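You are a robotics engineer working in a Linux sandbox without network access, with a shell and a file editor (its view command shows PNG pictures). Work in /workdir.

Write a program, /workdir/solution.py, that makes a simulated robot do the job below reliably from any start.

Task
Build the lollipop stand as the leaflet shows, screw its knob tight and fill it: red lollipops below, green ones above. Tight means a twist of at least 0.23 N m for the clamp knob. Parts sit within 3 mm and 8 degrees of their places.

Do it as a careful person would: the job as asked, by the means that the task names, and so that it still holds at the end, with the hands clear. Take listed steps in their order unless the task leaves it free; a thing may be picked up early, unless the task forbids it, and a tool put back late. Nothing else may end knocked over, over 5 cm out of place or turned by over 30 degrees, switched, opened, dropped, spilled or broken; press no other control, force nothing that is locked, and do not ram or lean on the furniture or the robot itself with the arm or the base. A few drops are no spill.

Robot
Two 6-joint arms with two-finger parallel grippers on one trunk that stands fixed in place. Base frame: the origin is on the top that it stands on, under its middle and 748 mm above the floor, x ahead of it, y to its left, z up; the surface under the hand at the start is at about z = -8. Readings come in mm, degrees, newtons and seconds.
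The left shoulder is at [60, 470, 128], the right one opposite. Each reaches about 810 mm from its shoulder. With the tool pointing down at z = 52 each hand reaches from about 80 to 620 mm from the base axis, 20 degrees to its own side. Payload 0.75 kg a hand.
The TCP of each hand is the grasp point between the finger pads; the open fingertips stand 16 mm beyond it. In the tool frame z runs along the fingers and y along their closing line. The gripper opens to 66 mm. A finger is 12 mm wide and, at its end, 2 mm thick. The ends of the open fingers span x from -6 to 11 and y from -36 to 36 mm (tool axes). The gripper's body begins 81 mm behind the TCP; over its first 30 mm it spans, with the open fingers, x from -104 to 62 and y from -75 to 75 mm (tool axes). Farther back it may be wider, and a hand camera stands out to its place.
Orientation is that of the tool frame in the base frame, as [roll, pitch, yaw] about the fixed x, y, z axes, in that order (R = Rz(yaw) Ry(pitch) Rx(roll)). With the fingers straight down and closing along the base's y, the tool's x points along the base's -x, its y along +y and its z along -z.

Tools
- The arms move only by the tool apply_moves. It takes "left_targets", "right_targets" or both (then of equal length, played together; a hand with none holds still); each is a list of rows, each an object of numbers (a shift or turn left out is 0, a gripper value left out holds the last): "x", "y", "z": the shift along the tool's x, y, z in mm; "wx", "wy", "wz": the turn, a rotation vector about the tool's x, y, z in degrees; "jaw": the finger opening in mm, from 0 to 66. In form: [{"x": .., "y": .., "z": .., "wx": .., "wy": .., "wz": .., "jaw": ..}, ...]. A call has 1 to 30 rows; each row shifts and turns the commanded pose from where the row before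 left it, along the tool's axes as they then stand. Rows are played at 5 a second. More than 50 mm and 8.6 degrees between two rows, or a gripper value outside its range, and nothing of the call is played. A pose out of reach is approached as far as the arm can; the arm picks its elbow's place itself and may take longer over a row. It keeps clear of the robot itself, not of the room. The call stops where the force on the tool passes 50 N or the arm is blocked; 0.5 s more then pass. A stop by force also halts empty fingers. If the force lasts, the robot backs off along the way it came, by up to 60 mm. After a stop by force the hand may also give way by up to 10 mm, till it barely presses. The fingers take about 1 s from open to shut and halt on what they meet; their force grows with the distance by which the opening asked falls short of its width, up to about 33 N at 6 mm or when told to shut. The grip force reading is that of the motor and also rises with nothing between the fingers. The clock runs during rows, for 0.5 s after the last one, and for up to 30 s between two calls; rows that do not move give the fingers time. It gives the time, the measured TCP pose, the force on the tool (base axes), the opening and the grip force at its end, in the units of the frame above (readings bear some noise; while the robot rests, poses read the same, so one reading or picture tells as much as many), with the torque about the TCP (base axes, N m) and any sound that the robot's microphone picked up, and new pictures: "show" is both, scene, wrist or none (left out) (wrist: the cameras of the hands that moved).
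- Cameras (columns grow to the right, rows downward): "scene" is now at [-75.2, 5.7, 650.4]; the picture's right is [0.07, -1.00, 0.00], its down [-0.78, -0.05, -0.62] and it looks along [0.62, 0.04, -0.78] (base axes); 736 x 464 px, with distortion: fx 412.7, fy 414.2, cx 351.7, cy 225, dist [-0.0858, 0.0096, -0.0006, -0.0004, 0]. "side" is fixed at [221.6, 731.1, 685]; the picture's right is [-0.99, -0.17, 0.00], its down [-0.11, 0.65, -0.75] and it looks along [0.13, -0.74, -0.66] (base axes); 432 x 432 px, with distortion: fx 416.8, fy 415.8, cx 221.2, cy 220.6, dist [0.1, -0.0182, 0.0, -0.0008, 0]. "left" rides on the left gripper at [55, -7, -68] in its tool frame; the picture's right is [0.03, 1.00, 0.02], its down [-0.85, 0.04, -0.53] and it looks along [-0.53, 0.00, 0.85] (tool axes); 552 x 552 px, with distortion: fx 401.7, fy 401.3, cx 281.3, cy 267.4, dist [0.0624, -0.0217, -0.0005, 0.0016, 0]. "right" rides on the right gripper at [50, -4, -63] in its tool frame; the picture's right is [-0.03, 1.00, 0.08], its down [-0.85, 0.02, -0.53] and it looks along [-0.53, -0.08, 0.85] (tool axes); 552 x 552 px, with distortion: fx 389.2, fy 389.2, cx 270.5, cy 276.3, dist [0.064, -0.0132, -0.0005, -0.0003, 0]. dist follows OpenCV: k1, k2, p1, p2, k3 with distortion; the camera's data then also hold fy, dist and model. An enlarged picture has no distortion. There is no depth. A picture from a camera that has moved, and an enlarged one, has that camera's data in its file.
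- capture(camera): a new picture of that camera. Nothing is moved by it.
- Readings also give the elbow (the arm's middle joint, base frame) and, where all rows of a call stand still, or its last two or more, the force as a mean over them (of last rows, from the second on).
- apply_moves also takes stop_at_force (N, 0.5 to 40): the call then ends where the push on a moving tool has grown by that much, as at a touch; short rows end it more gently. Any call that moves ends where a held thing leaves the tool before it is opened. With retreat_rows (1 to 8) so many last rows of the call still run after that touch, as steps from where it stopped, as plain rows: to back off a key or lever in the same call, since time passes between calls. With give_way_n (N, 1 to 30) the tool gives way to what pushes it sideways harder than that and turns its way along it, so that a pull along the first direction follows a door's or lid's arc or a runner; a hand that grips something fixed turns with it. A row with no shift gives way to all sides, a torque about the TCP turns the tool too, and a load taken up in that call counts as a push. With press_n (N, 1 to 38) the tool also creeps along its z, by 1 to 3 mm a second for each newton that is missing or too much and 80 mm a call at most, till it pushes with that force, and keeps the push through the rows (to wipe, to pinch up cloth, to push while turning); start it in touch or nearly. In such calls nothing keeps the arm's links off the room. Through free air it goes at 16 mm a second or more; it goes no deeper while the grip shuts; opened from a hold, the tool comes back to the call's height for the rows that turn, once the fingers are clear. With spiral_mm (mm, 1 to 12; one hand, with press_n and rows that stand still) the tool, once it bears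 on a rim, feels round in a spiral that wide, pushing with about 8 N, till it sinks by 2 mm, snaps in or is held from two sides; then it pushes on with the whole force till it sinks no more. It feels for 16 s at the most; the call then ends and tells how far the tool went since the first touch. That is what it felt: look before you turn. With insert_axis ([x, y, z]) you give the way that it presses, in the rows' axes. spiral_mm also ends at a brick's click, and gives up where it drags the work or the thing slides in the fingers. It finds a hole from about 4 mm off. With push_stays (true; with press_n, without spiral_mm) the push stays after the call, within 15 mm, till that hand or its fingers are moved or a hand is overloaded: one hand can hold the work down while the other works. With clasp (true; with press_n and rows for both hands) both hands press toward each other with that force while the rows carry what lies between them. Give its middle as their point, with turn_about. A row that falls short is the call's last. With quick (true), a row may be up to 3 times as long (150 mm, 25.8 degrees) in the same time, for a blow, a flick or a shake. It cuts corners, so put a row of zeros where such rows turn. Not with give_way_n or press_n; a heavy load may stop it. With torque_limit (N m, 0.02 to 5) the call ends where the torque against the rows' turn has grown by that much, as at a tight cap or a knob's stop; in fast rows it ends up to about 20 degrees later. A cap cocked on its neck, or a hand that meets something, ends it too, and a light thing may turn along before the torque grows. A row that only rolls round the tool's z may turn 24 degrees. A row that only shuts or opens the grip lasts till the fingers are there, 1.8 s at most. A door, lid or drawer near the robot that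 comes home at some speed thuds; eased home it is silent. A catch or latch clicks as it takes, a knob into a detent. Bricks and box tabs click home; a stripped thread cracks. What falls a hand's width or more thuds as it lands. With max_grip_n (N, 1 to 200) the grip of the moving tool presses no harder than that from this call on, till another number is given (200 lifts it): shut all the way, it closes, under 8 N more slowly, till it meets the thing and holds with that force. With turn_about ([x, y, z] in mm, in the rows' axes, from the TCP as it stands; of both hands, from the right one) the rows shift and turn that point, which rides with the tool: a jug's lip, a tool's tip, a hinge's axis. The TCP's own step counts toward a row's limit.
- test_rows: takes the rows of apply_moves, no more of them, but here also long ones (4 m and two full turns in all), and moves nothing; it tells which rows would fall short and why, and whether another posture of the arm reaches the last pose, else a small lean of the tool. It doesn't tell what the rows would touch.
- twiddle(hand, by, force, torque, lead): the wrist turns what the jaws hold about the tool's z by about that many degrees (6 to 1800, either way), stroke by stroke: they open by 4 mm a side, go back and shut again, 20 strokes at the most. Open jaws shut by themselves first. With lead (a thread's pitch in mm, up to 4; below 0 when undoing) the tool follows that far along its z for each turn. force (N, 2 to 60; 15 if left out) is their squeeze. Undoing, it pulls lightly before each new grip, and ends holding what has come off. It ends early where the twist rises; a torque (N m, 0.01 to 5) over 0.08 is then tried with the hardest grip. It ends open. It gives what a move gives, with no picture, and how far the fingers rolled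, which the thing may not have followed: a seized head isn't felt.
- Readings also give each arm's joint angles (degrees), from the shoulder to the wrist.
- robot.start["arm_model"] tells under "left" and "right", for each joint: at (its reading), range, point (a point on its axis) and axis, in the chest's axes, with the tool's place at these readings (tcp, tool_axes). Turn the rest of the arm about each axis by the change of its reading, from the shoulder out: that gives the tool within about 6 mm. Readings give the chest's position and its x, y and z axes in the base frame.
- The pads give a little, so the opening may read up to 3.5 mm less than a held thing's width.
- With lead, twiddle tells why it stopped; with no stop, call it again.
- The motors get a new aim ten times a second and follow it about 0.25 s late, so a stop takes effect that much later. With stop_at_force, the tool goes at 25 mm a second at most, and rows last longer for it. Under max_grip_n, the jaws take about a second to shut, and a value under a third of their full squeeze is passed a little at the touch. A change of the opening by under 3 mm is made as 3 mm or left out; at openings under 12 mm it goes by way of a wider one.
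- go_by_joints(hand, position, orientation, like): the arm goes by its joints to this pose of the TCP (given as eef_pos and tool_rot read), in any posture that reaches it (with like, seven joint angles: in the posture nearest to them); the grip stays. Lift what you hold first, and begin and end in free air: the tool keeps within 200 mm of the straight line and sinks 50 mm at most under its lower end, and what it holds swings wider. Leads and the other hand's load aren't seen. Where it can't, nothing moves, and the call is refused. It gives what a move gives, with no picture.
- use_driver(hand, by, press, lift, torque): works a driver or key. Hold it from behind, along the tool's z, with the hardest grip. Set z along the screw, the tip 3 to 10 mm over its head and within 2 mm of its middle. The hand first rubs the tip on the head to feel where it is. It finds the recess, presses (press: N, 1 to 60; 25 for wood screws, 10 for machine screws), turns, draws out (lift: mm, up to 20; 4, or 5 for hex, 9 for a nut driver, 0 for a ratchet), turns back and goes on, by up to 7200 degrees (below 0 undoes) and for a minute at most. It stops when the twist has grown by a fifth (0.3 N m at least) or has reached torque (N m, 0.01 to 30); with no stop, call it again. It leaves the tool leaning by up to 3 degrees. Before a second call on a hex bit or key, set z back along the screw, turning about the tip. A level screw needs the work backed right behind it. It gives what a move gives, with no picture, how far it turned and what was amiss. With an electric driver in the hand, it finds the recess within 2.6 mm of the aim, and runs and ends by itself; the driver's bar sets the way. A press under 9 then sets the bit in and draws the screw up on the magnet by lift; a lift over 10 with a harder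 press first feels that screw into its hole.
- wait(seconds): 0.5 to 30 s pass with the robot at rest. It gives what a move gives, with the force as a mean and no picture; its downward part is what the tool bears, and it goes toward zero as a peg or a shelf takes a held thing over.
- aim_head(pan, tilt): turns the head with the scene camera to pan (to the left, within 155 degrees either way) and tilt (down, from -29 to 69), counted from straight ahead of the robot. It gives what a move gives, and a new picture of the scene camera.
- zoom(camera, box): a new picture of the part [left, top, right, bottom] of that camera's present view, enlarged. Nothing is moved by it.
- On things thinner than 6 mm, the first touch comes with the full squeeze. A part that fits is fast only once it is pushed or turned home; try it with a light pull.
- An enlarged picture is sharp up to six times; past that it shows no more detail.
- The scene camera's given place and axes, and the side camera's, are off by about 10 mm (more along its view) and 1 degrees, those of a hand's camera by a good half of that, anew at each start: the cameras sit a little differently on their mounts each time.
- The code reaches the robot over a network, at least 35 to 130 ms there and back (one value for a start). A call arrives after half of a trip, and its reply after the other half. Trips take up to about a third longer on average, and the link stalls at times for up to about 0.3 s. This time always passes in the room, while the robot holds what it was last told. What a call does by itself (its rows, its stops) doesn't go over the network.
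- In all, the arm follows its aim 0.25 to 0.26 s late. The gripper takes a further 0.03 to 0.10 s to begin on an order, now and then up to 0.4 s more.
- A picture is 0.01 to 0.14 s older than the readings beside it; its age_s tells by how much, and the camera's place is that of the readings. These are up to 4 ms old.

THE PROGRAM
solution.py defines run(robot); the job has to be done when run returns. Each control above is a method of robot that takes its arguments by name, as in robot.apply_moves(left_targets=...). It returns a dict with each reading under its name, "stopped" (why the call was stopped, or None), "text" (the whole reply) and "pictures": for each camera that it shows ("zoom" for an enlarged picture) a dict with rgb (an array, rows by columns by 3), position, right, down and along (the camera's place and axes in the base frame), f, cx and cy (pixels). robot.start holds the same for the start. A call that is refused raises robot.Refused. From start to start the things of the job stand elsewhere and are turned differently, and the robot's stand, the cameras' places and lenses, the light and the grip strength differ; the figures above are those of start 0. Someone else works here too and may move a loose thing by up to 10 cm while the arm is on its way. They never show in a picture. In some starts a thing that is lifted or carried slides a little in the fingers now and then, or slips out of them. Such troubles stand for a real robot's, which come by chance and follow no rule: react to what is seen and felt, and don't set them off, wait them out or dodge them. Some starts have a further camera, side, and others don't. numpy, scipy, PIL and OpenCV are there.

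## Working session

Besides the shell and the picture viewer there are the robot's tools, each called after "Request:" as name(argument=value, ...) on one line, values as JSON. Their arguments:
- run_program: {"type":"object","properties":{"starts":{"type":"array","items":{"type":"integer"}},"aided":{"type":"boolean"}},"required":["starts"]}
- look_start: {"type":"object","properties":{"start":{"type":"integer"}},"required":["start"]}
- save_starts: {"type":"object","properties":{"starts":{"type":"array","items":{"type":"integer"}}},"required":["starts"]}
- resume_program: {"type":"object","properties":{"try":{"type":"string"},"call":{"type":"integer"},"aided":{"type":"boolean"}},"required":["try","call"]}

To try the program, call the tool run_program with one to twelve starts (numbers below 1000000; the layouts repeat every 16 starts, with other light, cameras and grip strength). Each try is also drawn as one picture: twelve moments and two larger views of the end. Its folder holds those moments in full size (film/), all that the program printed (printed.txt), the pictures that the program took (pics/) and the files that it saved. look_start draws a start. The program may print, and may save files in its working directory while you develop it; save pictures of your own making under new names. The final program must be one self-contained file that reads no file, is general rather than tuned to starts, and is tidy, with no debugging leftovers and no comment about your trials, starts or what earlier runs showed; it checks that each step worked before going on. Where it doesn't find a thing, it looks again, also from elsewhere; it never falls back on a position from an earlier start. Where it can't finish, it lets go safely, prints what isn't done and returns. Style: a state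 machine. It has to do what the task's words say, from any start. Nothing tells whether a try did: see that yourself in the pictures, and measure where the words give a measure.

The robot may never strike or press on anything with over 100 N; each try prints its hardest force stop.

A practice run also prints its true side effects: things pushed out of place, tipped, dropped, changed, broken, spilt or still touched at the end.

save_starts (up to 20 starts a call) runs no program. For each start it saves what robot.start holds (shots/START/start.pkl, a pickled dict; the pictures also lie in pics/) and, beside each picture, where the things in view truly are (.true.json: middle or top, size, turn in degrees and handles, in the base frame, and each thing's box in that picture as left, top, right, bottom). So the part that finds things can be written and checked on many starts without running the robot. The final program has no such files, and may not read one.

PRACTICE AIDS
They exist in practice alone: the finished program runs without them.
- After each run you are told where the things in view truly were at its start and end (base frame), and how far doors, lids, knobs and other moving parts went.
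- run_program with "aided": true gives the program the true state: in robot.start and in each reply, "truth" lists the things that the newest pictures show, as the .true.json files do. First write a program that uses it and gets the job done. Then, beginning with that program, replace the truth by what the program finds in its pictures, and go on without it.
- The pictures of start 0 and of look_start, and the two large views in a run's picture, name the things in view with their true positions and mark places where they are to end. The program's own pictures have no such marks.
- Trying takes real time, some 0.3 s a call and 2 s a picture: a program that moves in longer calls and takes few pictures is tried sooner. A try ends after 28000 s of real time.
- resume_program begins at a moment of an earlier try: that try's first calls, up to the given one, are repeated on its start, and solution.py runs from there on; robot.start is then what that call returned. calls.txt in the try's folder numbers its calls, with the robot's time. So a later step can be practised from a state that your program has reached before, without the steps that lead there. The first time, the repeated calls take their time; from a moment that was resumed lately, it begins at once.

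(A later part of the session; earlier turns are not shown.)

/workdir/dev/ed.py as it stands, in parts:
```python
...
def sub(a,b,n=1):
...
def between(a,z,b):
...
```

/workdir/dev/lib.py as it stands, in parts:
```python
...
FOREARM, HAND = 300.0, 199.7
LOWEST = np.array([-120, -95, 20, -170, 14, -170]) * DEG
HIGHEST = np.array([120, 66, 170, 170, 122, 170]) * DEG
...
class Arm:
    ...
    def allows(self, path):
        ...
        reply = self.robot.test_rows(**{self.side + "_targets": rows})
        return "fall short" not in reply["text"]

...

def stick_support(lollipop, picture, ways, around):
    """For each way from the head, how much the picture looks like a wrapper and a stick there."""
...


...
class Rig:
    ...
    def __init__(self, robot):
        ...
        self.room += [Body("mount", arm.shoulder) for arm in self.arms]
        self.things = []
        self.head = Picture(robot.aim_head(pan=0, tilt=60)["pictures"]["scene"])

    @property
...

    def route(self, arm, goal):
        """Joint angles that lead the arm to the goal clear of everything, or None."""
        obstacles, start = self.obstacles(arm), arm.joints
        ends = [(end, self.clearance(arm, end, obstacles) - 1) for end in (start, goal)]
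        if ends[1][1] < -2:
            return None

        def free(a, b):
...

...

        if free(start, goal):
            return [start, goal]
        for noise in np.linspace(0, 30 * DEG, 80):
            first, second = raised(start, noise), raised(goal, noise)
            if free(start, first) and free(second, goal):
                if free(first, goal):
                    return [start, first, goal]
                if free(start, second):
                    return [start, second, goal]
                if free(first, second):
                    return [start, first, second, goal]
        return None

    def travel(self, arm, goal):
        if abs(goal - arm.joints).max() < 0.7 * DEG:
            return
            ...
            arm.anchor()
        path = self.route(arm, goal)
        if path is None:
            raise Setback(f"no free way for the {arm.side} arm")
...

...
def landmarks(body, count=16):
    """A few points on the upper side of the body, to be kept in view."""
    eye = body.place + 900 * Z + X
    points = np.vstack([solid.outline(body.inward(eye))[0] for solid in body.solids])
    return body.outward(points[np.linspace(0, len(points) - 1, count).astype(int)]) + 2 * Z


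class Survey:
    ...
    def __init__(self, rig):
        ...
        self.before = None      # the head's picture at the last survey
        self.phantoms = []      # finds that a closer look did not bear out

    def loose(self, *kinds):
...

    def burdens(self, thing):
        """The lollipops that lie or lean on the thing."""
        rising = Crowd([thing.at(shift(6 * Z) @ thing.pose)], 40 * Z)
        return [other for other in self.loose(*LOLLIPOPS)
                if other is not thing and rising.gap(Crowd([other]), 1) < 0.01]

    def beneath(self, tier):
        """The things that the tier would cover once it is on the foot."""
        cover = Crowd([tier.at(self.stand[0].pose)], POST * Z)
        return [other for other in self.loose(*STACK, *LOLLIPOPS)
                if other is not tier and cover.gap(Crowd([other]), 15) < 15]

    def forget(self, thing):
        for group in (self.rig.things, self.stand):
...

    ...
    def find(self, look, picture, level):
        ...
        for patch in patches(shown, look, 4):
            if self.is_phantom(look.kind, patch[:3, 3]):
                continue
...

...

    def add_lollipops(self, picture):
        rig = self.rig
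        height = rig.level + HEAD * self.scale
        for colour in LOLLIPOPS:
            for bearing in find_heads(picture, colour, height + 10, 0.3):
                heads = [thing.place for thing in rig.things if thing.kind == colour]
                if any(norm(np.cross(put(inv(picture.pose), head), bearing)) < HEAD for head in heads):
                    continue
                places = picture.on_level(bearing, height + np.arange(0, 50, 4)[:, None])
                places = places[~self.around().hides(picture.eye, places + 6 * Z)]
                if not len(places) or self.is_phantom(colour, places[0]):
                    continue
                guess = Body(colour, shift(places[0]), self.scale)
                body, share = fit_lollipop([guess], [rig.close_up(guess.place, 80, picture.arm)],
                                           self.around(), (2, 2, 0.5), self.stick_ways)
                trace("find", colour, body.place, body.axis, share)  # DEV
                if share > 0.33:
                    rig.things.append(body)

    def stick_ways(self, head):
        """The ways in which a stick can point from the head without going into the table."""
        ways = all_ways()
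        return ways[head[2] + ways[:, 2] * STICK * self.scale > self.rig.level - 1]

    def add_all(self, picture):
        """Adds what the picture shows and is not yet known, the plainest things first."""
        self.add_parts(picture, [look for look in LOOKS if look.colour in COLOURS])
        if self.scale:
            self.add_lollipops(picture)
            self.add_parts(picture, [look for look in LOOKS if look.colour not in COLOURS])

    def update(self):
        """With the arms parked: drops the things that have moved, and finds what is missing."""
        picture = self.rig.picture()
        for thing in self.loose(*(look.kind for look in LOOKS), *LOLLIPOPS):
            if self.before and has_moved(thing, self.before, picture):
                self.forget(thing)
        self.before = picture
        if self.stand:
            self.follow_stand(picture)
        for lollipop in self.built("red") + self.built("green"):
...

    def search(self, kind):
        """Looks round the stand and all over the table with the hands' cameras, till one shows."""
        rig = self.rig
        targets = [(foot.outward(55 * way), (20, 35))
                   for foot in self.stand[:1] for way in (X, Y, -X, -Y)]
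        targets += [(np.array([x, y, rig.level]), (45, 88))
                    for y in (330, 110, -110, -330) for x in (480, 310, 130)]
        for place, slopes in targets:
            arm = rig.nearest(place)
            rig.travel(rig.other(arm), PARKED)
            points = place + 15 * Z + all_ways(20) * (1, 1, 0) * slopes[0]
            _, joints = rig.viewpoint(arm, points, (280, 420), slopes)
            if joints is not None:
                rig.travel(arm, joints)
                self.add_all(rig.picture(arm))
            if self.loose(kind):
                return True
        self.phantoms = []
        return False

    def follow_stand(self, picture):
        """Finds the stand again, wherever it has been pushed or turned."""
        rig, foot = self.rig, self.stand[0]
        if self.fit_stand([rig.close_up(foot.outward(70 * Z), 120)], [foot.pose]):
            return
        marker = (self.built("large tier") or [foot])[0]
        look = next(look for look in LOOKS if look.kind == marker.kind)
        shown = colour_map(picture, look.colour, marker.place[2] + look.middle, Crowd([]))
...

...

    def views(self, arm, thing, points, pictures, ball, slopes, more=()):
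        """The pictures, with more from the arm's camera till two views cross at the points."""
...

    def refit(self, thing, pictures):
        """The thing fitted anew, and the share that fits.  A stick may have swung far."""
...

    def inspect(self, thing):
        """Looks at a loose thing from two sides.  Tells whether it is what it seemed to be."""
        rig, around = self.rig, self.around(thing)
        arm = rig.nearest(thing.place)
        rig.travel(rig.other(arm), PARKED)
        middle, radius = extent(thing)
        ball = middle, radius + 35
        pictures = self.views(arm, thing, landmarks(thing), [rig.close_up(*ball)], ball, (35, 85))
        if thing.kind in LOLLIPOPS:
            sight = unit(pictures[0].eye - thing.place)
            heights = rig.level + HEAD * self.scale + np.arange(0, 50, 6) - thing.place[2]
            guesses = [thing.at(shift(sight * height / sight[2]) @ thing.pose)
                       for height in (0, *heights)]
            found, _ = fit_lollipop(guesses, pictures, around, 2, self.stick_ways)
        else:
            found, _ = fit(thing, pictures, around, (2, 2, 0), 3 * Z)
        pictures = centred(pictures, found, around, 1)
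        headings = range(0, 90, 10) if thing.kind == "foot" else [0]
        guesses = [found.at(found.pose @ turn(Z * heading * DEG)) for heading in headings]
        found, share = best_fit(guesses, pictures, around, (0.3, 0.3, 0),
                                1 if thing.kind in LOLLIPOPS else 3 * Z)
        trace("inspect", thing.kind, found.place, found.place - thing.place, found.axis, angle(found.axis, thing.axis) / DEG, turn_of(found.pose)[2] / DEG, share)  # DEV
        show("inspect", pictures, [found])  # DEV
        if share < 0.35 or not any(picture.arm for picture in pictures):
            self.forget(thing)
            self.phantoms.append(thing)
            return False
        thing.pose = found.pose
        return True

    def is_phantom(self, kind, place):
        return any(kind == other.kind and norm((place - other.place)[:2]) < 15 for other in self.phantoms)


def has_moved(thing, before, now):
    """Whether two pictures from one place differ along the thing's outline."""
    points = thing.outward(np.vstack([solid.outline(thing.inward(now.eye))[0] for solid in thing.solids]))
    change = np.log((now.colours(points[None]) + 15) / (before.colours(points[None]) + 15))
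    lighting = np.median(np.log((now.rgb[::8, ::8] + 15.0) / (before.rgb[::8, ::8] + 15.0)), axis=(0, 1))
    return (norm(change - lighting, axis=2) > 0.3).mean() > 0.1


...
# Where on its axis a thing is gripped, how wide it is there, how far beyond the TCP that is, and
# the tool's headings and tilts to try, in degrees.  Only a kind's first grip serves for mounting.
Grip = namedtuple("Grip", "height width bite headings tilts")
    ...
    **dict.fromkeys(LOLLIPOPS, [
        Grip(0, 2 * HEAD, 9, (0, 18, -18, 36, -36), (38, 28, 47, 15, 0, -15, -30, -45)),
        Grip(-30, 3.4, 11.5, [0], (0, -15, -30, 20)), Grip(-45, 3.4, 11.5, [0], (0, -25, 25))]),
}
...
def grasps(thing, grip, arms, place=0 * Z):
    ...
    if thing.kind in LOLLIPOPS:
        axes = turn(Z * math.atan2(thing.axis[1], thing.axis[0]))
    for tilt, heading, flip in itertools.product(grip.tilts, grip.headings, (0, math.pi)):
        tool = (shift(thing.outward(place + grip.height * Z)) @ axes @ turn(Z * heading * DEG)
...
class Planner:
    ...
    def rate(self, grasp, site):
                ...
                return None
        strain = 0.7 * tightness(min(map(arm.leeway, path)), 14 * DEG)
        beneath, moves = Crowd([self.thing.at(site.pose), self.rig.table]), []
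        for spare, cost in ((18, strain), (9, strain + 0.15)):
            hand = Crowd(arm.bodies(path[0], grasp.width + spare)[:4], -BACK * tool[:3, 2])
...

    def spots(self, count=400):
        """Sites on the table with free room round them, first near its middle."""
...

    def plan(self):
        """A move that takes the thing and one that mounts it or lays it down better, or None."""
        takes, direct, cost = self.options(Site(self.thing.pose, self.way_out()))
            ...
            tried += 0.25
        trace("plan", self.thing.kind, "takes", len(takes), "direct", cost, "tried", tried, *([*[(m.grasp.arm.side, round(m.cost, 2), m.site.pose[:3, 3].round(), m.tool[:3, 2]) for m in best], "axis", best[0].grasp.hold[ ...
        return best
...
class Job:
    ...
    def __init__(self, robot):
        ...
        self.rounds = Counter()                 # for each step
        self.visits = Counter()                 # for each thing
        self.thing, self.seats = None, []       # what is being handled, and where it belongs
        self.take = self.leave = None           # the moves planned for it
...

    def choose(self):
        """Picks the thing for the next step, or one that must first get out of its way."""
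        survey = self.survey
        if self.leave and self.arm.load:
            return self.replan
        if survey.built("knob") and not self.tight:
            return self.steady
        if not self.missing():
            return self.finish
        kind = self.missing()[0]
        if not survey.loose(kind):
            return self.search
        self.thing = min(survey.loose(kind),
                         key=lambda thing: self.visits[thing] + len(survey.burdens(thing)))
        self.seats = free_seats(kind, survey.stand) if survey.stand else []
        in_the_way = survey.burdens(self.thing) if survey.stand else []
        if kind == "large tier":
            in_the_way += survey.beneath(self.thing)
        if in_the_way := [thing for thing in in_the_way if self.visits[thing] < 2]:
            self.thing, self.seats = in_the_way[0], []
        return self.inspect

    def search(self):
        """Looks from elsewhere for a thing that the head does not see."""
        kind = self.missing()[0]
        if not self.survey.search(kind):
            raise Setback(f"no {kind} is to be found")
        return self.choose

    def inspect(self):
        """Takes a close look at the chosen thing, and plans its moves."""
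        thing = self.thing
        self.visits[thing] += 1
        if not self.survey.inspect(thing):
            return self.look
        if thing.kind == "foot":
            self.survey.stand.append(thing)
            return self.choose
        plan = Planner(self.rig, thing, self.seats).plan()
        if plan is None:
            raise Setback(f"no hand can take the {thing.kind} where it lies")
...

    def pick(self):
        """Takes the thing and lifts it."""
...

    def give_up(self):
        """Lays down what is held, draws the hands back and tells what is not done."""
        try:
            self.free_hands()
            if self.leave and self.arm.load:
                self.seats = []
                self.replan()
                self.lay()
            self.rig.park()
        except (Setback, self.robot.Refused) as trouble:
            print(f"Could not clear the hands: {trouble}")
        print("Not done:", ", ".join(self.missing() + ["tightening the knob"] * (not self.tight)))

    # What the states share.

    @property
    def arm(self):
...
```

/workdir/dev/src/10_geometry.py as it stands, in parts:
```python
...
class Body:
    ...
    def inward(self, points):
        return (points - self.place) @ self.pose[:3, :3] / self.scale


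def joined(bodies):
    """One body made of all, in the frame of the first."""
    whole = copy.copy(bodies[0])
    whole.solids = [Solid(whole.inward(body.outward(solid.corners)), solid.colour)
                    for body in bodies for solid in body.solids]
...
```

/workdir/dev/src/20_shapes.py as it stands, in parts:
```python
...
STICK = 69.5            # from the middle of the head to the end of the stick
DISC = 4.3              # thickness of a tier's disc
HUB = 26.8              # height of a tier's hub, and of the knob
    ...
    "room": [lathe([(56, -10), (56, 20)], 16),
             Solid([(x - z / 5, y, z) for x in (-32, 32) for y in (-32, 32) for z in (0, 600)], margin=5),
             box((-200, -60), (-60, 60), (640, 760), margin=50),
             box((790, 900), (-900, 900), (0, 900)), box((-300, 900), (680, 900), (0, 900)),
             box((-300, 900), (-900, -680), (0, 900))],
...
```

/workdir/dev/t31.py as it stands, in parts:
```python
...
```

```bash
cd /workdir/dev; export OMP_NUM_THREADS=1; cat > e.py <<'EOF'
from ed import *
sub('''    eye = body.place + 900 * Z + X
    points = np.vstack([solid.outline(body.inward(eye))[0] for solid in body.solids])
    return body.outward(points[np.linspace(0, len(points) - 1, count).astype(int)]) + 2 * Z
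''','''    points = body.rim(body.place + 900 * Z + X)
    return points[np.linspace(0, len(points) - 1, count).astype(int)] + 2 * Z
''')
sub('''    points = thing.outward(np.vstack([solid.outline(thing.inward(now.eye))[0] for solid in thing.solids]))
''','''    points = thing.rim(now.eye)
''')
sub('''        return (points - self.place) @ self.pose[:3, :3] / self.scale
''','''        return (points - self.place) @ self.pose[:3, :3] / self.scale

    def rim(self, eye):
        """Points on the outlines that the coloured solids have from the eye."""
        return self.outward(np.vstack([solid.outline(self.inward(eye))[0]
                                       for solid in self.solids if solid.colour]))
''')
EOF
python3 e.py; python3 build.py lib; python3 t31.py 018 | paste - -
```

```text
[82] leaflet [553.46 159.38  -7.45] 0.98 0.62	/018_start0 [ 1.96 -4.43  0.55] -0.8 1.004 3
[81] leaflet [556.63  33.4   -6.62] 0.94 0.74	/018_start1 [-2.28 -5.57  0.38] -0.1 1.005 3
[79] leaflet [585.7   30.05  -6.91] 0.95 0.68	018_start11 [-0.98 -6.64  0.09] -0.9 1.003 3
[76] leaflet [ 537.31 -114.16   -2.06] 0.94 0.62	/018_start2 [-1.41  1.85  0.94] 0.2 1.002 3
[82] leaflet [508.39  45.23  -6.23] 0.95 0.66	/018_start3 [ 5.61 -5.39 -0.23] -0.6 1.003 3
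[77] leaflet [550.49 115.16  -3.43] 1.09 0.70	/018_start5 [-1.59  6.07 -0.43] 0.5 1.004 3
[80] leaflet [584.29 -62.08  -4.51] 1.07 0.72	/018_start6 [-2.38 -4.72  0.49] -0.5 1.007 3
[76] leaflet [527.6  141.13  -5.09] 1.05 0.62	/018_start7 [-6.78  1.91 -0.09] -0.0 1.006 3
[80] leaflet [574.28 -40.95  -6.12] 1.08 0.81	/018_start8 [-0.09  5.05 -0.12] 0.4 1.002 3
[85] leaflet [568.39 -80.83  -2.18] 1.02 0.69	/018_start9 [-0.73 -3.83 -0.18] 0.2 1.003 3
```

```bash
cd /workdir/dev; export OMP_NUM_THREADS=1; python3 - <<'EOF'
import pickle,glob,re,collections
C=collections.Counter(); ex={}
for p in sorted(glob.glob('/workdir/runs/019_start0/rec/[0-9]*.pkl')):
    nm,k,r=pickle.load(open(p,'rb'))
    if nm=='test_rows':
        t=r if isinstance(r,str) else r['text']; key=re.sub(r'-?[\d.]+(, )?','',t)[:60]+re.sub(r'-?[\d.]+(, )?','',t)[-60:]; C[key]+=1; ex[key]=t; keys=list(r) if not isinstance(r,str) else 0
print(keys)
for k,c in C.most_common(5): print(c,ex[k][:700],'\n')
EOF
python3 -c "
from t23 import things,S
for s in S:
    L=[(t['name'][:5],t['centre'],t['yaw'],t.get('tilt')) for t in things(s) if (t['centre'][0]<230 and abs(t['centre'][1])>320 and 'large' not in t['name']) or (t['centre'][0]<110 and abs(t['centre'][1])<110)]
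    if L: print(s,L)"
```

```text
2 [('green', [178.0, -349.0, 6.0], 160.0, 81), ('red l', [226.0, -352.0, 28.0], 168.0, 124)]
3 [('space', [93.0, -101.0, 14.0], 22.0, 0), ('red l', [201.0, -387.0, 2.0], -12.0, 81)]
6 [('red l', [226.0, -322.0, 2.0], -100.0, 81)]
8 [('green', [196.0, -335.0, 2.0], 32.0, 81)]
9 [('red l', [195.0, -393.0, 6.0], -41.0, 81)]
12 [('clamp', [223.0, -382.0, 7.0], 8.0, 0)]
26 [('red l', [95.0, -79.0, 6.0], 88.0, 81)]
100 [('green', [213.0, -355.0, 6.0], -37.0, 81)]
103 [('green', [92.0, -41.0, 3.0], 27.0, 81)]
104 [('green', [188.0, -329.0, 2.0], 31.0, 81)]
105 [('red l', [185.0, -392.0, 6.0], -162.0, 81)]
108 [('clamp', [222.0, -383.0, 7.0], 8.0, 0)]
115 [('space', [93.0, -101.0, 14.0], 22.0, 0), ('green', [47.0, 32.0, 2.0], 9.0, 81), ('red l', [192.0, -386.0, 2.0], -7.0, 81)]
119 [('green', [86.0, -43.0, 3.0], 24.0, 81)]
120 [('green', [202.0, -338.0, 2.0], 31.0, 81)]
122 [('red l', [101.0, -83.0, 6.0], 79.0, 81)]
124 [('clamp', [223.0, -382.0, 7.0], 8.0, 0)]
131 [('space', [93.0, -101.0, 14.0], 22.0, 0), ('red l', [179.0, -388.0, 2.0], 7.0, 81)]
134 [('red l', [214.0, -333.0, 2.0], -87.0, 81)]
137 [('red l', [184.0, -397.0, 6.0], -40.0, 81)]
138 [('red l', [47.0, -40.0, 6.0], 165.0, 81)]
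139 [('red l', [224.0, -341.0, 1.0], -146.0, 81)]Traceback (most recent call last):
  File "<stdin>", line 7, in <module>
NameError: name 'keys' is not defined
```

```bash
cd /workdir/dev; export OMP_NUM_THREADS=1; ls ../runs/019_start0 ../runs/019_start0/rec | head -20; head -c 1800 ../runs/019_start0/printed.txt; echo; ls *.py | tr '\n' ' '; cat e2.py | head -50
```

```text
../runs/019_start0:
calls.txt
film
film.png
limits.pkl
pics
printed.txt
solution.py
None every row is in reach
None every row is in reach
27 right hand would fall short: row 27, 28, 29, 30 (row 27: the arm would meet the other arm; short by 8.0 mm and 1.0 degrees; no clear posture reaches the last pose from here; it does with the tool turned by [4.0, -14.0, 1.0] degrees about the base axes)
23 right hand would fall short: row 23, 24, 25, 26, 27, 28, 29, 30 (row 23: the arm would meet the other arm; short by 24.0 mm and 3.0 degrees; another posture of the arm reaches the last pose)
90.45756936073303

build.py cam.py devtools.py e.py e1.py e2.py e3.py ed.py gr.py kin.py lib.py ls_truth.py mont.py oor.py pic.py rp.py sm.py t1.py t10.py t10b.py t11.py t12.py t13.py t14.py t15.py t16.py t17.py t18.py t19.py t2.py t20.py t21.py t22.py t23.py t24.py t25.py t26.py t27.py t28.py t29.py t3.py t30.py t31.py t4.py t5.py t6.py t7.py t8.py t9.py t9b.py tr.py 
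import re
def run(robot):
    rig = Rig(robot)
    for arm in rig.arms:
        arm.anchor()
        raised = np.r_[arm.joints[0], PARKED[1:5], arm.joints[5]]
        arm.follow([arm.joints, raised], FAST)
        arm.follow([raised, PARKED], FAST)
    out = []
    def test(arm, path):
        poses = [arm.command] + [arm.tool_at(q) for q in path]
        moves = [inv(a) @ b for a, b in zip(poses, poses[1:])]
        rows = [dict(zip(("x", "y", "z", "wx", "wy", "wz"), np.r_[m[:3, 3], turn_of(m) / DEG].tolist())) for m in moves]
        try: r = robot.test_rows(**{arm.side + "_targets": rows})
        except robot.Refused as e: return None, 'refused ' + str(e)
        m = re.search(r'rows? (\d+)', r['text'])
        return (int(m.group(1)) if m and 'short' in r['text'] else None), r['text']
    seed = int(robot.start['left_eef_pos'][0] * 10) % 1000
    rng = np.random.default_rng(seed)
    t0 = time.time()
    for phase, count in ((0, 260), (1, 90)):
        if phase == 1:
            a = rig.arms[0]; a.follow([a.joints, a.solve(shift([280, 60, 260]) @ turn(Y * 3.0) @ turn(X*0.3))], FAST)
        n = 0
        while n < count:
            arm = rig.arms[1] if phase else rig.arms[n % 2]
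            goal = rng.uniform(LOWEST + 3 * DEG, HIGHEST - 3 * DEG)
            T = arm.tool_at(goal)
            if T[2, 2] > 0.1 or T[0, 3] < -60 or abs(T[1, 3]) > 620: continue
            B = arm.bodies(goal)
            if Crowd(B).low[:, 2].min() < -10: continue
            if phase: 
                if Crowd(B[:5]).gap(Crowd(rig.other(arm).bodies()), 5) >= 5: continue
            elif rig.clearance(arm, goal, Crowd(rig.room[2:]), 15) >= 15 and Crowd(B[:5]).gap(Crowd([Body('room', np.eye(4))]), 5) >= 5: continue
            n += 1
            path = np.linspace(PARKED, goal, 30)
            k, text = test(arm, path)
            if n < 3: print(k, text[-600:])
            if k and k > 1:
                path = np.vstack([np.linspace(PARKED, path[k - 2], 14), np.linspace(path[k - 2], path[k - 1], 17)[1:]])
                k, text = test(arm, path)
            out.append((arm.side, path, k, text, rig.other(arm).joints))
    pickle.dump(out, open('limits.pkl', 'wb')); print(time.time() - t0)ls: cannot access '../runs/019_start0/rec': No such file or directory
```

```bash
cd /workdir/dev; export OMP_NUM_THREADS=1; cat ../runs/01[18]_start*/printed.txt | sed 's/[0-9.]\+/N/g' | cut -c1-150 | sort | uniq -c | sort -rn | head -30; cat > e.py <<'EOF'
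from ed import *
# ---- votes
sub('''def stick_support(lollipop''', '''def head_votes(head, places, picture, around=None, explained=None):
    """For each place, how much the picture looks like a lollipop's head there, from -1 to 1.

    Nothing counts that the crowd around hides, or that is in line with an explained head."""
    sight = unit(places - picture.eye)[:, None]
    across = unit(np.cross(sight, picture.pose[:3, 1]))
    turns = np.arange(0, 360, 30)[:, None] * DEG
    ring = HEAD * head.scale * (across * np.cos(turns) + np.cross(sight, across) * np.sin(turns))
    points = places[:, None] + 0.72 * ring
    inner, outer = picture.colours(points), picture.colours(points + 0.56 * ring)
    contrast = np.tanh(norm(np.log((inner + 15) / (outer + 15)), axis=2) / 0.4)
    votes = np.where(is_colour(inner, head.kind.split()[0]), contrast, -1) * picture.covers(points)
    if around is not None:
        points = (points - 0.7 * HEAD * sight).reshape(-1, 3)
        seen = picture.shows(points, around) & ~explained.hides(picture.eye, 2 * points - picture.eye)
        votes *= seen.reshape(votes.shape)
    return votes.mean(1)


def best_head(head, layers, pictures, around, explained):
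    """The head moved to that place of the layers where two crossing views show it, or None."""
    hopes = [sum(np.maximum(head_votes(head, layer, picture), -0.2) for picture in pictures)
             for layer in layers]
    places = np.vstack(layers)[np.argsort(-np.concatenate(hopes))[:600]]
    votes = np.array([head_votes(head, places, picture, around, explained) for picture in pictures])
    for best in np.argsort(places[:, 2] / 200 - votes.sum(0))[:20]:
        found = head.at(shift(places[best]))
        eyes = [picture.eye for picture, vote in zip(pictures, votes[:, best]) if vote > 0.3]
        if (views_cross(eyes, found.place) and votes[:, best].sum() > 0.9
                and Crowd([found.at(found.pose, 0.6)]).gap(around, 1) > -2 and found.fits(around)):
            trace("  head", head.kind, found.place, votes[:, best])  # DEV
            return found
    return None


def views_cross(eyes, place):
    return any(math.sin(angle(a - place, b - place)) > 0.5 for a, b in itertools.combinations(eyes, 2))


def stick_support(lollipop''')
EOF
echo
```

```text
     13 Setback in look: no free way for the right arm
     10 Setback in pick: the fingers did not close on the red
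      9 The knob is tight with a twist of N N mN
      8 The red did not go homeN
      8 Setback in pick: the fingers did not close on the sleeve
      6 Setback in search: no red is to be found
      6 Setback in inspect: no hand can take the red where it lies
      4 Setback in inspect: the right hand finds no place to look from
      3 The stand is built, tight and filledN
      3 Setback in search: no green is to be found
      2 The small tier has slipped out of the fingersN
      2 The red has slid in the fingersN
      2 The knob did not go homeN
      2 Setback in search: no free way for the right arm
      2 Setback in replan: there is no place to lay the red down
      2 Setback in pick: the right arm stopped: stopped in row N (right hand): the held thing left the tool; the commanded pose is now the measured one
      2 Setback in pick: the left arm stopped: stopped in row N (left hand): the held thing left the tool; the commanded pose is now the measured one
      2 Setback in pick: the green is no longer where it was
      2 Setback in inspect: no hand can take the green where it lies
      2 Not done: red, red, green, green, green, green
      1 The red has slipped out of the fingersN
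      1 The large tier has slid in the fingersN
      1 The green has slid in the fingersN
      1 Setback in verify: the red is not to be seen at its seat
      1 Setback in search: no sleeve is to be found
      1 Setback in release: the left arm stopped: stopped in row N (left hand): the force on the tool passed its limit at N N (the readings are from after the
      1 Setback in pick: the red is no longer where it was
      1 Setback in pick: the knob is no longer where it was
      1 Setback in aim: no free way for the left arm
      1 Not done: sleeve, small tier, knob, red, red, red, red, green, green, green, green, tightening the knob
```

```bash
cd /workdir/dev; export OMP_NUM_THREADS=1; cat > e.py <<'EOF'
from ed import *
# ---- votes
sub('''def stick_support(lollipop''', '''def head_votes(colour, radius, places, picture, around=None, known=None):
    """For each place, how much the picture looks like a lollipop's head there, from -1 to 1.

    What the crowd around hides does not count, nor what is in line with the known heads."""
    sight = unit(places - picture.eye)[:, None]
    across = unit(np.cross(sight, picture.pose[:3, 1]))
    turns = np.arange(0, 360, 30)[:, None] * DEG
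    ring = radius * (across * np.cos(turns) + np.cross(sight, across) * np.sin(turns))
    points = places[:, None] + 0.72 * ring
    inner, outer = picture.colours(points), picture.colours(points + 0.56 * ring)
    contrast = np.tanh(norm(np.log((inner + 15) / (outer + 15)), axis=2) / 0.4)
    votes = np.where(is_colour(inner, colour), contrast, -1) * picture.covers(points)
    if around:
        points = (points - 0.7 * radius * sight).reshape(-1, 3)
        counts = picture.shows(points, around) & ~known.hides(picture.eye, 2 * points - picture.eye)
        votes *= counts.reshape(votes.shape)
    return votes.mean(1)


def crossed_heads(colour, scale, layers, pictures, things):
    """New heads among the things, at those places of the layers where two views agree on one."""
    hopes = [sum(np.maximum(head_votes(colour, HEAD * scale, layer, picture), -0.2)
                 for picture in pictures) for layer in layers]
    places = np.vstack(layers)[np.argsort(-np.concatenate(hopes))[:1200]]
    around, known = Crowd(things), [thing for thing in things if thing.kind == colour]
    for _ in range(6):
        votes = np.array([head_votes(colour, HEAD * scale, places, picture, around, Crowd(known))
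                          for picture in pictures])
        best = np.argmax(votes.sum(0) - places[:, 2] / 200)
        trace("  head", colour, places[best], votes[:, best]) if votes[:, best].sum() > 0.4 else 0  # DEV
        if votes[:, best].sum() < 0.85:
            return
        known.append(Body(colour + " head", shift(places[best]), scale))
        eyes = [picture.eye for picture, vote in zip(pictures, votes[:, best]) if vote > 0.3]
        if views_cross(eyes, places[best]) and has_room(known[-1], around, 0.6):
            yield known[-1]


def views_cross(eyes, place):
    return any(math.sin(angle(a - place, b - place)) > 0.55 for a, b in itertools.combinations(eyes, 2))


def has_room(body, around, size):
    """Whether the body, shrunk to that size, keeps out of the crowd."""
    return Crowd([body.at(body.pose, size)]).gap(around, 1) > 0.01


def stick_support(lollipop''')
# ---- survey
sub('''        self.phantoms = []      # finds that a closer look did not bear out
''', '''        self.inspected = []     # finds that were looked at closely
        self.phantoms = []      # those of them that were not borne out
        self.unsearched = []    # what is left of the present search
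''')
between('    def add_lollipops(self, picture):', '    def stick_ways', '''    def add_lollipops(self, picture):
        """Adds each new head at the lowest place in its line of sight where there is room."""
        rig = self.rig
        height = rig.level + HEAD * self.scale
        for colour in LOLLIPOPS:
            for bearing in find_heads(picture, colour, height + 10, 0.3):
                heads = [thing.place for thing in rig.things if thing.kind == colour]
                if any(norm(np.cross(put(inv(picture.pose), head), bearing)) < HEAD for head in heads):
                    continue
                around, fixed = self.around(), self.around(*self.loose(*LOLLIPOPS))
                places = picture.on_level(bearing, height + np.arange(0, 125, 3)[:, None])
                places = places[~fixed.hides(picture.eye, places + 9 * Z)]
                heads = (Body(colour + " head", shift(place), self.scale) for place in places)
                head = next((head for head in heads if has_room(head, fixed, 0.75)), None)
                if head is None or not self.may_lie_at(colour, head.place):
                    continue
                body, share = fit_lollipop([Body(colour, head.pose, self.scale)],
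                                           [rig.close_up(head.place, 80, picture.arm)],
                                           around, (2, 2, 0.5), self.stick_ways)
                trace("find", colour, body.place, body.axis, share)  # DEV
                if share > 0.36:
                    rig.things.append(body)

    def renew_lollipops(self, pictures, middle, reach):
        """Replaces the lollipops round the middle by those that several pictures agree on."""
        rig, radius, old = self.rig, HEAD * self.scale, self.loose(*LOLLIPOPS)
        fixed = [thing for thing in rig.things if thing not in old]
        steps = np.arange(-reach, reach, 3.5)
        layer = middle * (1, 1, 0) + np.stack(np.meshgrid(steps, steps, 0), -1).reshape(-1, 3)
        layers = [layer + z * Z for z in np.arange(rig.level + radius, middle[2] + 75, 3.5)]
        heads, new = [], []
        for colour in LOLLIPOPS:
            heads += crossed_heads(colour, self.scale, layers, pictures, fixed + heads)
        for lollipop in old:
            votes = [head_votes(lollipop.kind, radius, lollipop.place[None], picture,
                                Crowd(fixed + heads), Crowd(heads)) for picture in pictures]
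            if sum(votes) < -0.3 or any(norm(head.place - lollipop.place) < 1.6 * radius for head in heads):
                self.forget(lollipop)
        for head in heads:
            guess = Body(head.kind.split()[0], head.pose, self.scale)
            around = Crowd(fixed + [other for other in heads if other is not head])
            new.append(fit_lollipop([guess], pictures, around, 2, self.stick_ways)[0])
        rig.things += new
        return new

''')
sub('''            if self.is_phantom(look.kind, patch[:3, 3]):''', '''            if not self.may_lie_at(look.kind, patch[:3, 3]):''')
between('    def search(self, kind):', '    def follow_stand', '''    def search(self, kind):
        """Looks all over the table with the hands' cameras, till a thing of that kind shows."""
        rig = self.rig
        self.unsearched = self.unsearched or self.hiding_places()
        while self.unsearched:
            place, radius, slopes = self.unsearched.pop(0)
            arm = rig.nearest(place)
            rig.travel(rig.other(arm), PARKED)
            points = place + 20 * Z + all_ways(20) * (radius, radius, 0)
            _, joints = rig.viewpoint(arm, points, (280, 420), slopes)
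            if joints is not None:
                rig.travel(arm, joints)
                self.add_all(rig.picture(arm))
            if self.loose(kind):
                return True
        self.phantoms = []
        return False

    def hiding_places(self):
        """Patches of the table to look at, each with its radius and the slopes of the view."""
        nooks = [foot.outward(65 * way) for foot in self.stand[:1] for way in (X, Y, -X, -Y)]
        nooks += [board.outward([90, y, 0]) for board in self.loose("leaflet") for y in (-200, 200)]
        plains = [np.array([x, y, self.rig.level]) for x in (450, 600, 280, 100)
                  for y in (480, 290, 100, -100, -290, -480)]
        return [(place, 20, (20, 40)) for place in nooks] + [(place, 70, (45, 88)) for place in plains]

''')
between('    def views(self, arm, thing', '    def refit(self', '''    def views(self, arm, thing, points, pictures, ball, slopes, more=(), least=0):
        """The pictures, with at least so many more from the arm, till two cross at the points."""
        around, middle = self.around(thing), points.mean(0)
        for taken in range(2):
            eyes = [seen.eye for seen in pictures if seen.shows(points, around).mean() > 0.55]
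            if taken >= least and views_cross(eyes, middle):
                break
            rating, joints = self.rig.viewpoint(arm, points, (170, 300), slopes, eyes, more, thing)
            trace("view", arm.side, len(eyes), rating)  # DEV
            if rating < 0.5:
                _, joints = self.rig.viewpoint(arm, points, (170, 480), (10, 85), eyes, more, thing, 60)
            if joints is None:
                raise Setback(f"the {arm.side} hand finds no place to look from")
            self.rig.travel(arm, joints)
            pictures = pictures + [self.rig.close_up(*ball, arm)]
        return pictures

''')
between('    def inspect(self, thing):\n        """Looks at a loose', '\n\ndef has_moved', '''    def inspect(self, thing):
        """Looks at a loose thing from several sides.  Gives it as it truly lies, or None."""
        rig, (middle, radius) = self.rig, extent(thing)
        arm = rig.nearest(thing.place)
        rig.travel(rig.other(arm), PARKED)
        self.inspected.append(copy.copy(thing))
        ball = (thing.place, 90) if thing.kind in LOLLIPOPS else (middle, radius + 35)
        pictures, found = [rig.close_up(*ball)], thing
        if thing.kind in LOLLIPOPS:
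            for least in (2, 1):
                pictures = self.views(arm, thing, landmarks(thing), pictures, ball, (35, 85), (), least)
                alike = [new for new in self.renew_lollipops(pictures, thing.place, 60) if new.kind == thing.kind]
                if found := min(alike, key=lambda new: norm(new.place - thing.place), default=None):
                    break
        else:
            pictures = self.views(arm, thing, landmarks(thing), pictures, ball, (35, 85))
            thing.pose = fit(thing, pictures, self.around(thing), (2, 2, 0), 3 * Z)[0].pose
            self.renew_lollipops(pictures, middle, radius + 15)
        if found and self.confirm(found, pictures):
            return found
        show("phantom", pictures, [thing], ball)  # DEV
        self.forget(found or thing)
        self.phantoms.append(thing)
        return None

    def confirm(self, thing, pictures):
        """Fits how the thing is turned, with each view centred on it.  Tells whether it fits."""
        around = self.around(thing)
        pictures = centred(pictures, thing, around, 1)
        headings = range(0, 90, 10) if thing.kind == "foot" else [0]
        guesses = [thing.at(thing.pose @ turn(Z * heading * DEG)) for heading in headings]
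        found, share = best_fit(guesses, pictures, around, (0.3, 0.3, 0),
                                1 if thing.kind in LOLLIPOPS else 3 * Z)
        trace("inspect", thing.kind, found.place, found.place - self.inspected[-1].place, found.axis, angle(found.axis, self.inspected[-1].axis) / DEG, turn_of(found.pose)[2] / DEG, len(pictures), share)  # DEV
        show("inspect", pictures, [found] + [o for o in self.rig.things if o is not thing], (extent(found)[0], extent(found)[1] + 15))  # DEV
        thing.pose = found.pose
        return share > 0.35 and any(picture.arm for picture in pictures)

    def visits(self, thing):
        """How often the thing has been inspected where it lies."""
        return sum(other.kind == thing.kind and norm(other.place - thing.place) < 18
                   for other in self.inspected)

    def may_lie_at(self, kind, place):
        """Whether the place is over the table, and no find there has turned out to be false."""
        on_table = -60 < place[0] < 780 and abs(place[1]) < 660
        return on_table and not any(kind == other.kind and norm((place - other.place)[:2]) < 15
                                    for other in self.phantoms)
''')
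between('    def burdens(self, thing):', '    def forget(self', '''    def burdens(self, thing):
        """The lollipops that lie or lean on the thing, and what a large tier would cover."""
        rising = Crowd([thing.at(shift(6 * Z) @ thing.pose)], 40 * Z)
        found = self.near(rising, LOLLIPOPS, 0.01)
        if thing.kind == "large tier":
            found += self.near(Crowd([thing.at(self.stand[0].pose)], POST * Z), [*STACK, *LOLLIPOPS], 15)
        return [other for other in found if other is not thing]

    def near(self, crowd, kinds, gap):
        """The loose things of those kinds within that gap of the crowd."""
        return [thing for thing in self.loose(*kinds) if crowd.gap(Crowd([thing]), gap) < gap]

''')
# ---- job
between('    def choose(self):', '    def pick(self):', '''    def choose(self):
        """Picks the thing for the next step."""
        survey = self.survey
        if self.leave and self.arm.load:
            return self.replan
        if survey.built("knob") and not self.tight:
            return self.steady
        if not self.missing():
            return self.finish
        self.thing = min(survey.loose(self.missing()[0]), default=None,
                         key=lambda thing: survey.visits(thing) + len(survey.burdens(thing)))
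        return self.inspect if self.thing else self.search

    def search(self):
        """Looks from elsewhere for a thing that the head does not see."""
        kind = self.missing()[0]
        if not self.survey.search(kind):
            raise Setback(f"no {kind} is to be found")
        return self.choose

    def inspect(self):
        """Takes a close look at the chosen thing."""
        self.thing = self.survey.inspect(self.thing)
        if self.thing is None:
            return self.look
        if self.thing.kind == "foot":
            self.survey.stand.append(self.thing)
            return self.choose
        return self.plan

    def plan(self):
        """Plans the thing's moves, or turns to another one that must first get out of its way."""
        survey, thing = self.survey, self.thing
        self.seats = free_seats(thing.kind, survey.stand) if thing.kind == self.missing()[0] else []
        in_the_way = [other for other in survey.burdens(thing) if survey.visits(other) < 2]
        if not in_the_way:
            if plan := Planner(self.rig, thing, self.seats).plan():
                self.take, self.leave = plan
                return self.pick
            in_the_way = [other for other in survey.near(Crowd([thing]), [*STACK, *LOLLIPOPS], 30)
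                          if other is not thing and survey.visits(other) < 2]
        if not in_the_way:
            raise Setback(f"no hand can take the {thing.kind} where it lies")
        self.thing = min(in_the_way, key=survey.visits)
        return self.inspect

''')
sub('''        self.visits = Counter()                 # for each thing
''', '')
sub('''        rig.travel(rig.other(arm), PARKED)
        arm.grip(move.opening)
''', '''        rig.tried.append(move.tool)
        rig.travel(rig.other(arm), PARKED)
        arm.grip(move.opening)
''')
sub('''        self.things = []
        self.head = Picture''', '''        self.things = []
        self.tried = []     # tool poses at which a grip has been tried
        self.head = Picture''')
between('    def give_up(self):', '    # What the states share.', '''    def give_up(self):
        """Lays down what is held, draws the hands back and tells what is not done."""
        self.seats = []
        for _ in range(4):
            try:
                self.free_hands()
                if self.leave and self.arm.load:
                    self.replan()
                    self.lay()
                self.rig.park()
                break
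            except (Setback, self.robot.Refused) as trouble:
                print(f"Setback in clearing the hands: {trouble}")
        print("Not done:", ", ".join(self.missing() + ["tightening the knob"] * (not self.tight)))

''')
# ---- planner
sub('''        Grip(0, 2 * HEAD, 9, (0, 18, -18, 36, -36), (38, 28, 47, 15, 0, -15, -30, -45)),
''', '''        Grip(0, 2 * HEAD, 9, (0, 18, -18, 36, -36), (38, 28, 47, 60, 81, 15, 0, -15, -30, -45, -60)),
''')
sub('''        axes = turn(Z * math.atan2(thing.axis[1], thing.axis[0]))
    for tilt''', '''        axes = axes @ turn(-Y * LYING)
    for tilt''')
sub('''# the tool's headings and tilts to try, in degrees.  Only''', '''# the tool's headings and tilts to try as it rests on the table, in degrees.  Only''')
sub('''DISC = 4.3  ''', '''LYING = 81 * DEG        # how far a lollipop is tipped when it lies on the table
DISC = 4.3  ''')
between('    def spots(self', '    def plan(self):\n        """A move that takes', '''    def spots(self, slant=0, count=400):
        """Sites on the table with free room round them, first near its middle.

        A lollipop may be off its lying pose by up to that slant, and then topples a little."""
        others, kind = Crowd(self.others), self.thing.kind
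        for ease in np.linspace(0, 1, count):
            tip = 0 if self.thing.axis[2] > -0.5 else 90 * DEG
            if kind in LOLLIPOPS:
                tip = LYING + slant * RANDOM.uniform(-0.5, 1)
            place = [250, 0, 0] + RANDOM.uniform(-1, 1, 3) * (130 + 40 * ease, 200 + 200 * ease, 0)
            pose = turn(Z * RANDOM.uniform(0, 2 * math.pi)) @ turn(Y * tip)
            body = resting(self.thing.at(shift(place) @ pose), self.rig.level + 1.5)
            room = 55 - 35 * ease
            if Crowd([body], 200 * Z).gap(others, room) >= room:
                yield Site(body.pose, [40 * Z])

    def lay(self, grasp):
        """A move that lays the thing down as it is held, or None."""
        sites = itertools.chain(*(self.spots(slant * DEG, 200) for slant in (0, 30, 80)))
        return cheapest(itertools.islice(filter(None, (self.best(grasp, [site]) for site in sites)), 6))

''')
sub('''        trace("plan", self.thing.kind''', '''        if takes and not best and (lay := self.lay(takes[0].grasp)):
            best = takes[0], lay
        trace("plan", self.thing.kind''')
sub('''        strain = 0.7 * tightness(min(map(arm.leeway, path)), 14 * DEG)
''', '''        strain = 0.7 * tightness(min(map(arm.leeway, path)), 14 * DEG)
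        strain += 0.5 * sum(norm((tool - old)[:3] / (0.5, 0.5, 0.5, 12)) < 1 for old in self.rig.tried)
''')
# ---- rig
sub('''        if free(start, goal):
            return [start, goal]
        for noise in np.linspace(0, 30 * DEG, 80):
            first, second = raised(start, noise), raised(goal, noise)
            if free(start, first) and free(second, goal):
                if free(first, goal):
                    return [start, first, goal]
                if free(start, second):
                    return [start, second, goal]
                if free(first, second):
                    return [start, first, second, goal]
        return None
''', '''        if free(start, goal):
            yield [start, goal]
        firsts, seconds = [start], [goal]
        for noise in np.linspace(0, 30 * DEG, 100):
            if free(start, first := raised(start, noise)):
                firsts.append(first)
                if free(first, goal):
                    yield [start, first, goal]
            if free(second := raised(goal, noise), goal):
                seconds.append(second)
                if free(start, second):
                    yield [start, second, goal]
            if min(len(firsts), len(seconds)) > 1 and free(firsts[-1], seconds[-1]):
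                yield [start, firsts[-1], seconds[-1], goal]
''')
sub('''    def route(self, arm, goal):
        """Joint angles that lead the arm to the goal clear of everything, or None."""''', '''    def routes(self, arm, goal):
        """Lists of joint angles that lead the arm to the goal clear of everything."""''')
sub('''        if ends[1][1] < -2:
            return None
''', '''        if ends[1][1] < -2:
            return
''')
sub('''        path = self.route(arm, goal)
''', '''        path = next(filter(arm.allows, itertools.islice(self.routes(arm, goal), 12)), None)
''')
sub('''        return "fall short" not in reply["text"]''', '''        trace("  oracle", reply["text"][-220:]) if "fall short" in reply["text"] else 0  # DEV
        return "fall short" not in reply["text"]''')
sub('LOWEST = np.array([-120, -95,', 'LOWEST = np.array([-120, -75,')
sub('''for z in (0, 600)], margin=5),
''', '''for z in (0, 70)], margin=5),
             prism([(-46, 70), (18, 70), (-88, 600), (-152, 600)], 32, margin=20),
''')
sub('''Solid([(x - z / 5, y, z) for x in (-32, 32) for y in (-32, 32) for z in (0, 70)], margin=5)''', '''prism([(-32, 0), (32, 0), (18, 70), (-46, 70)], 32, margin=5)''')
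sub('''    "mount": [box((-200, 108), (-115, 115), (-128, -108)),
              lathe([(75, -128), (75, -50), (55, 20)], 12, margin=3)],''', '''    "mount": [box((-200, 108), (-115, 115), (-128, -108)),
              lathe([(75, -128), (75, -50), (55, 20)], 12, margin=25)],''')
EOF
python3 e.py && python3 build.py lib; head -40 t13.py; head -30 t14.py
```

```text
# offline surveys -> pickles
from t2 import *
for f in RUNS:
    rig,P,T,B,ns=setup(f); PA=pictures(f,rig,1); S=[p for p in P if p.name=='capture' and not p.arm][0]
    Zs=[p for p in PA if p.name=='zoom']
    def close(place,r,arm=None):
        pts=place+.7*r*np.array([X,-X,Y,-Y]); z=[p for p in Zs if p.covers(pts).all()]
        return max(z,key=lambda p:p.focal[0]) if z else S
    rig.picture=lambda arm=None:S; rig.close_up=close
    s=Survey(rig); s.find_leaflet([p for p in PA if p.arm]); s.update()
    pickle.dump([(b.kind,b.pose,b.scale) for b in rig.things],open(f+'/things.pkl','wb'))
    print(f,len(rig.things),Zs[0].size,Zs[-1].size)
from t1 import *
import sys
for f in RUNS[int(sys.argv[1])::int(sys.argv[2])]:
    ns=data(f); rig=restore(f,ns[1]); rig.room=[rig.table,Body('room',np.eye(4))]+[Body('mount',a.shoulder) for a in rig.arms]
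    rig.things=[Body(*x) for x in pickle.load(open(f+'/things.pkl','rb'))]
    stand=[b for b in rig.things if b.kind=='foot']; o=[]; t0=time.time()
    for kind in ['large tier','sleeve','small tier','knob']+4*['red']+4*['green']:
        th=[b for b in rig.things if b.kind==kind and b not in stand][0]; s=kind[:2]+':'; t=time.time()
        for k in range(4):
            try: take,leave=Planner(rig,th,free_seats(kind,stand)).plan()
            except TypeError as e:
                s+='FAIL(%s %s %s)'%(str(e)[:9],th.place.round(),th.axis); th.pose=seated(free_seats(kind,stand)[0]); break
            th.pose=leave.site.pose; s+='%s%.1f/%.1f'%(take.grasp.arm.side[0].upper(),take.cost,leave.cost)+'s'*int(take.grasp.width<9)+('~' if len(take.site.way)>1 else '')
            if leave.site.seat: break
        stand.append(th); o.append(s+'(%.0f)'%(time.time()-t))
    print(f[-2:],*o,'%.0f'%(time.time()-t0),flush=True)
```

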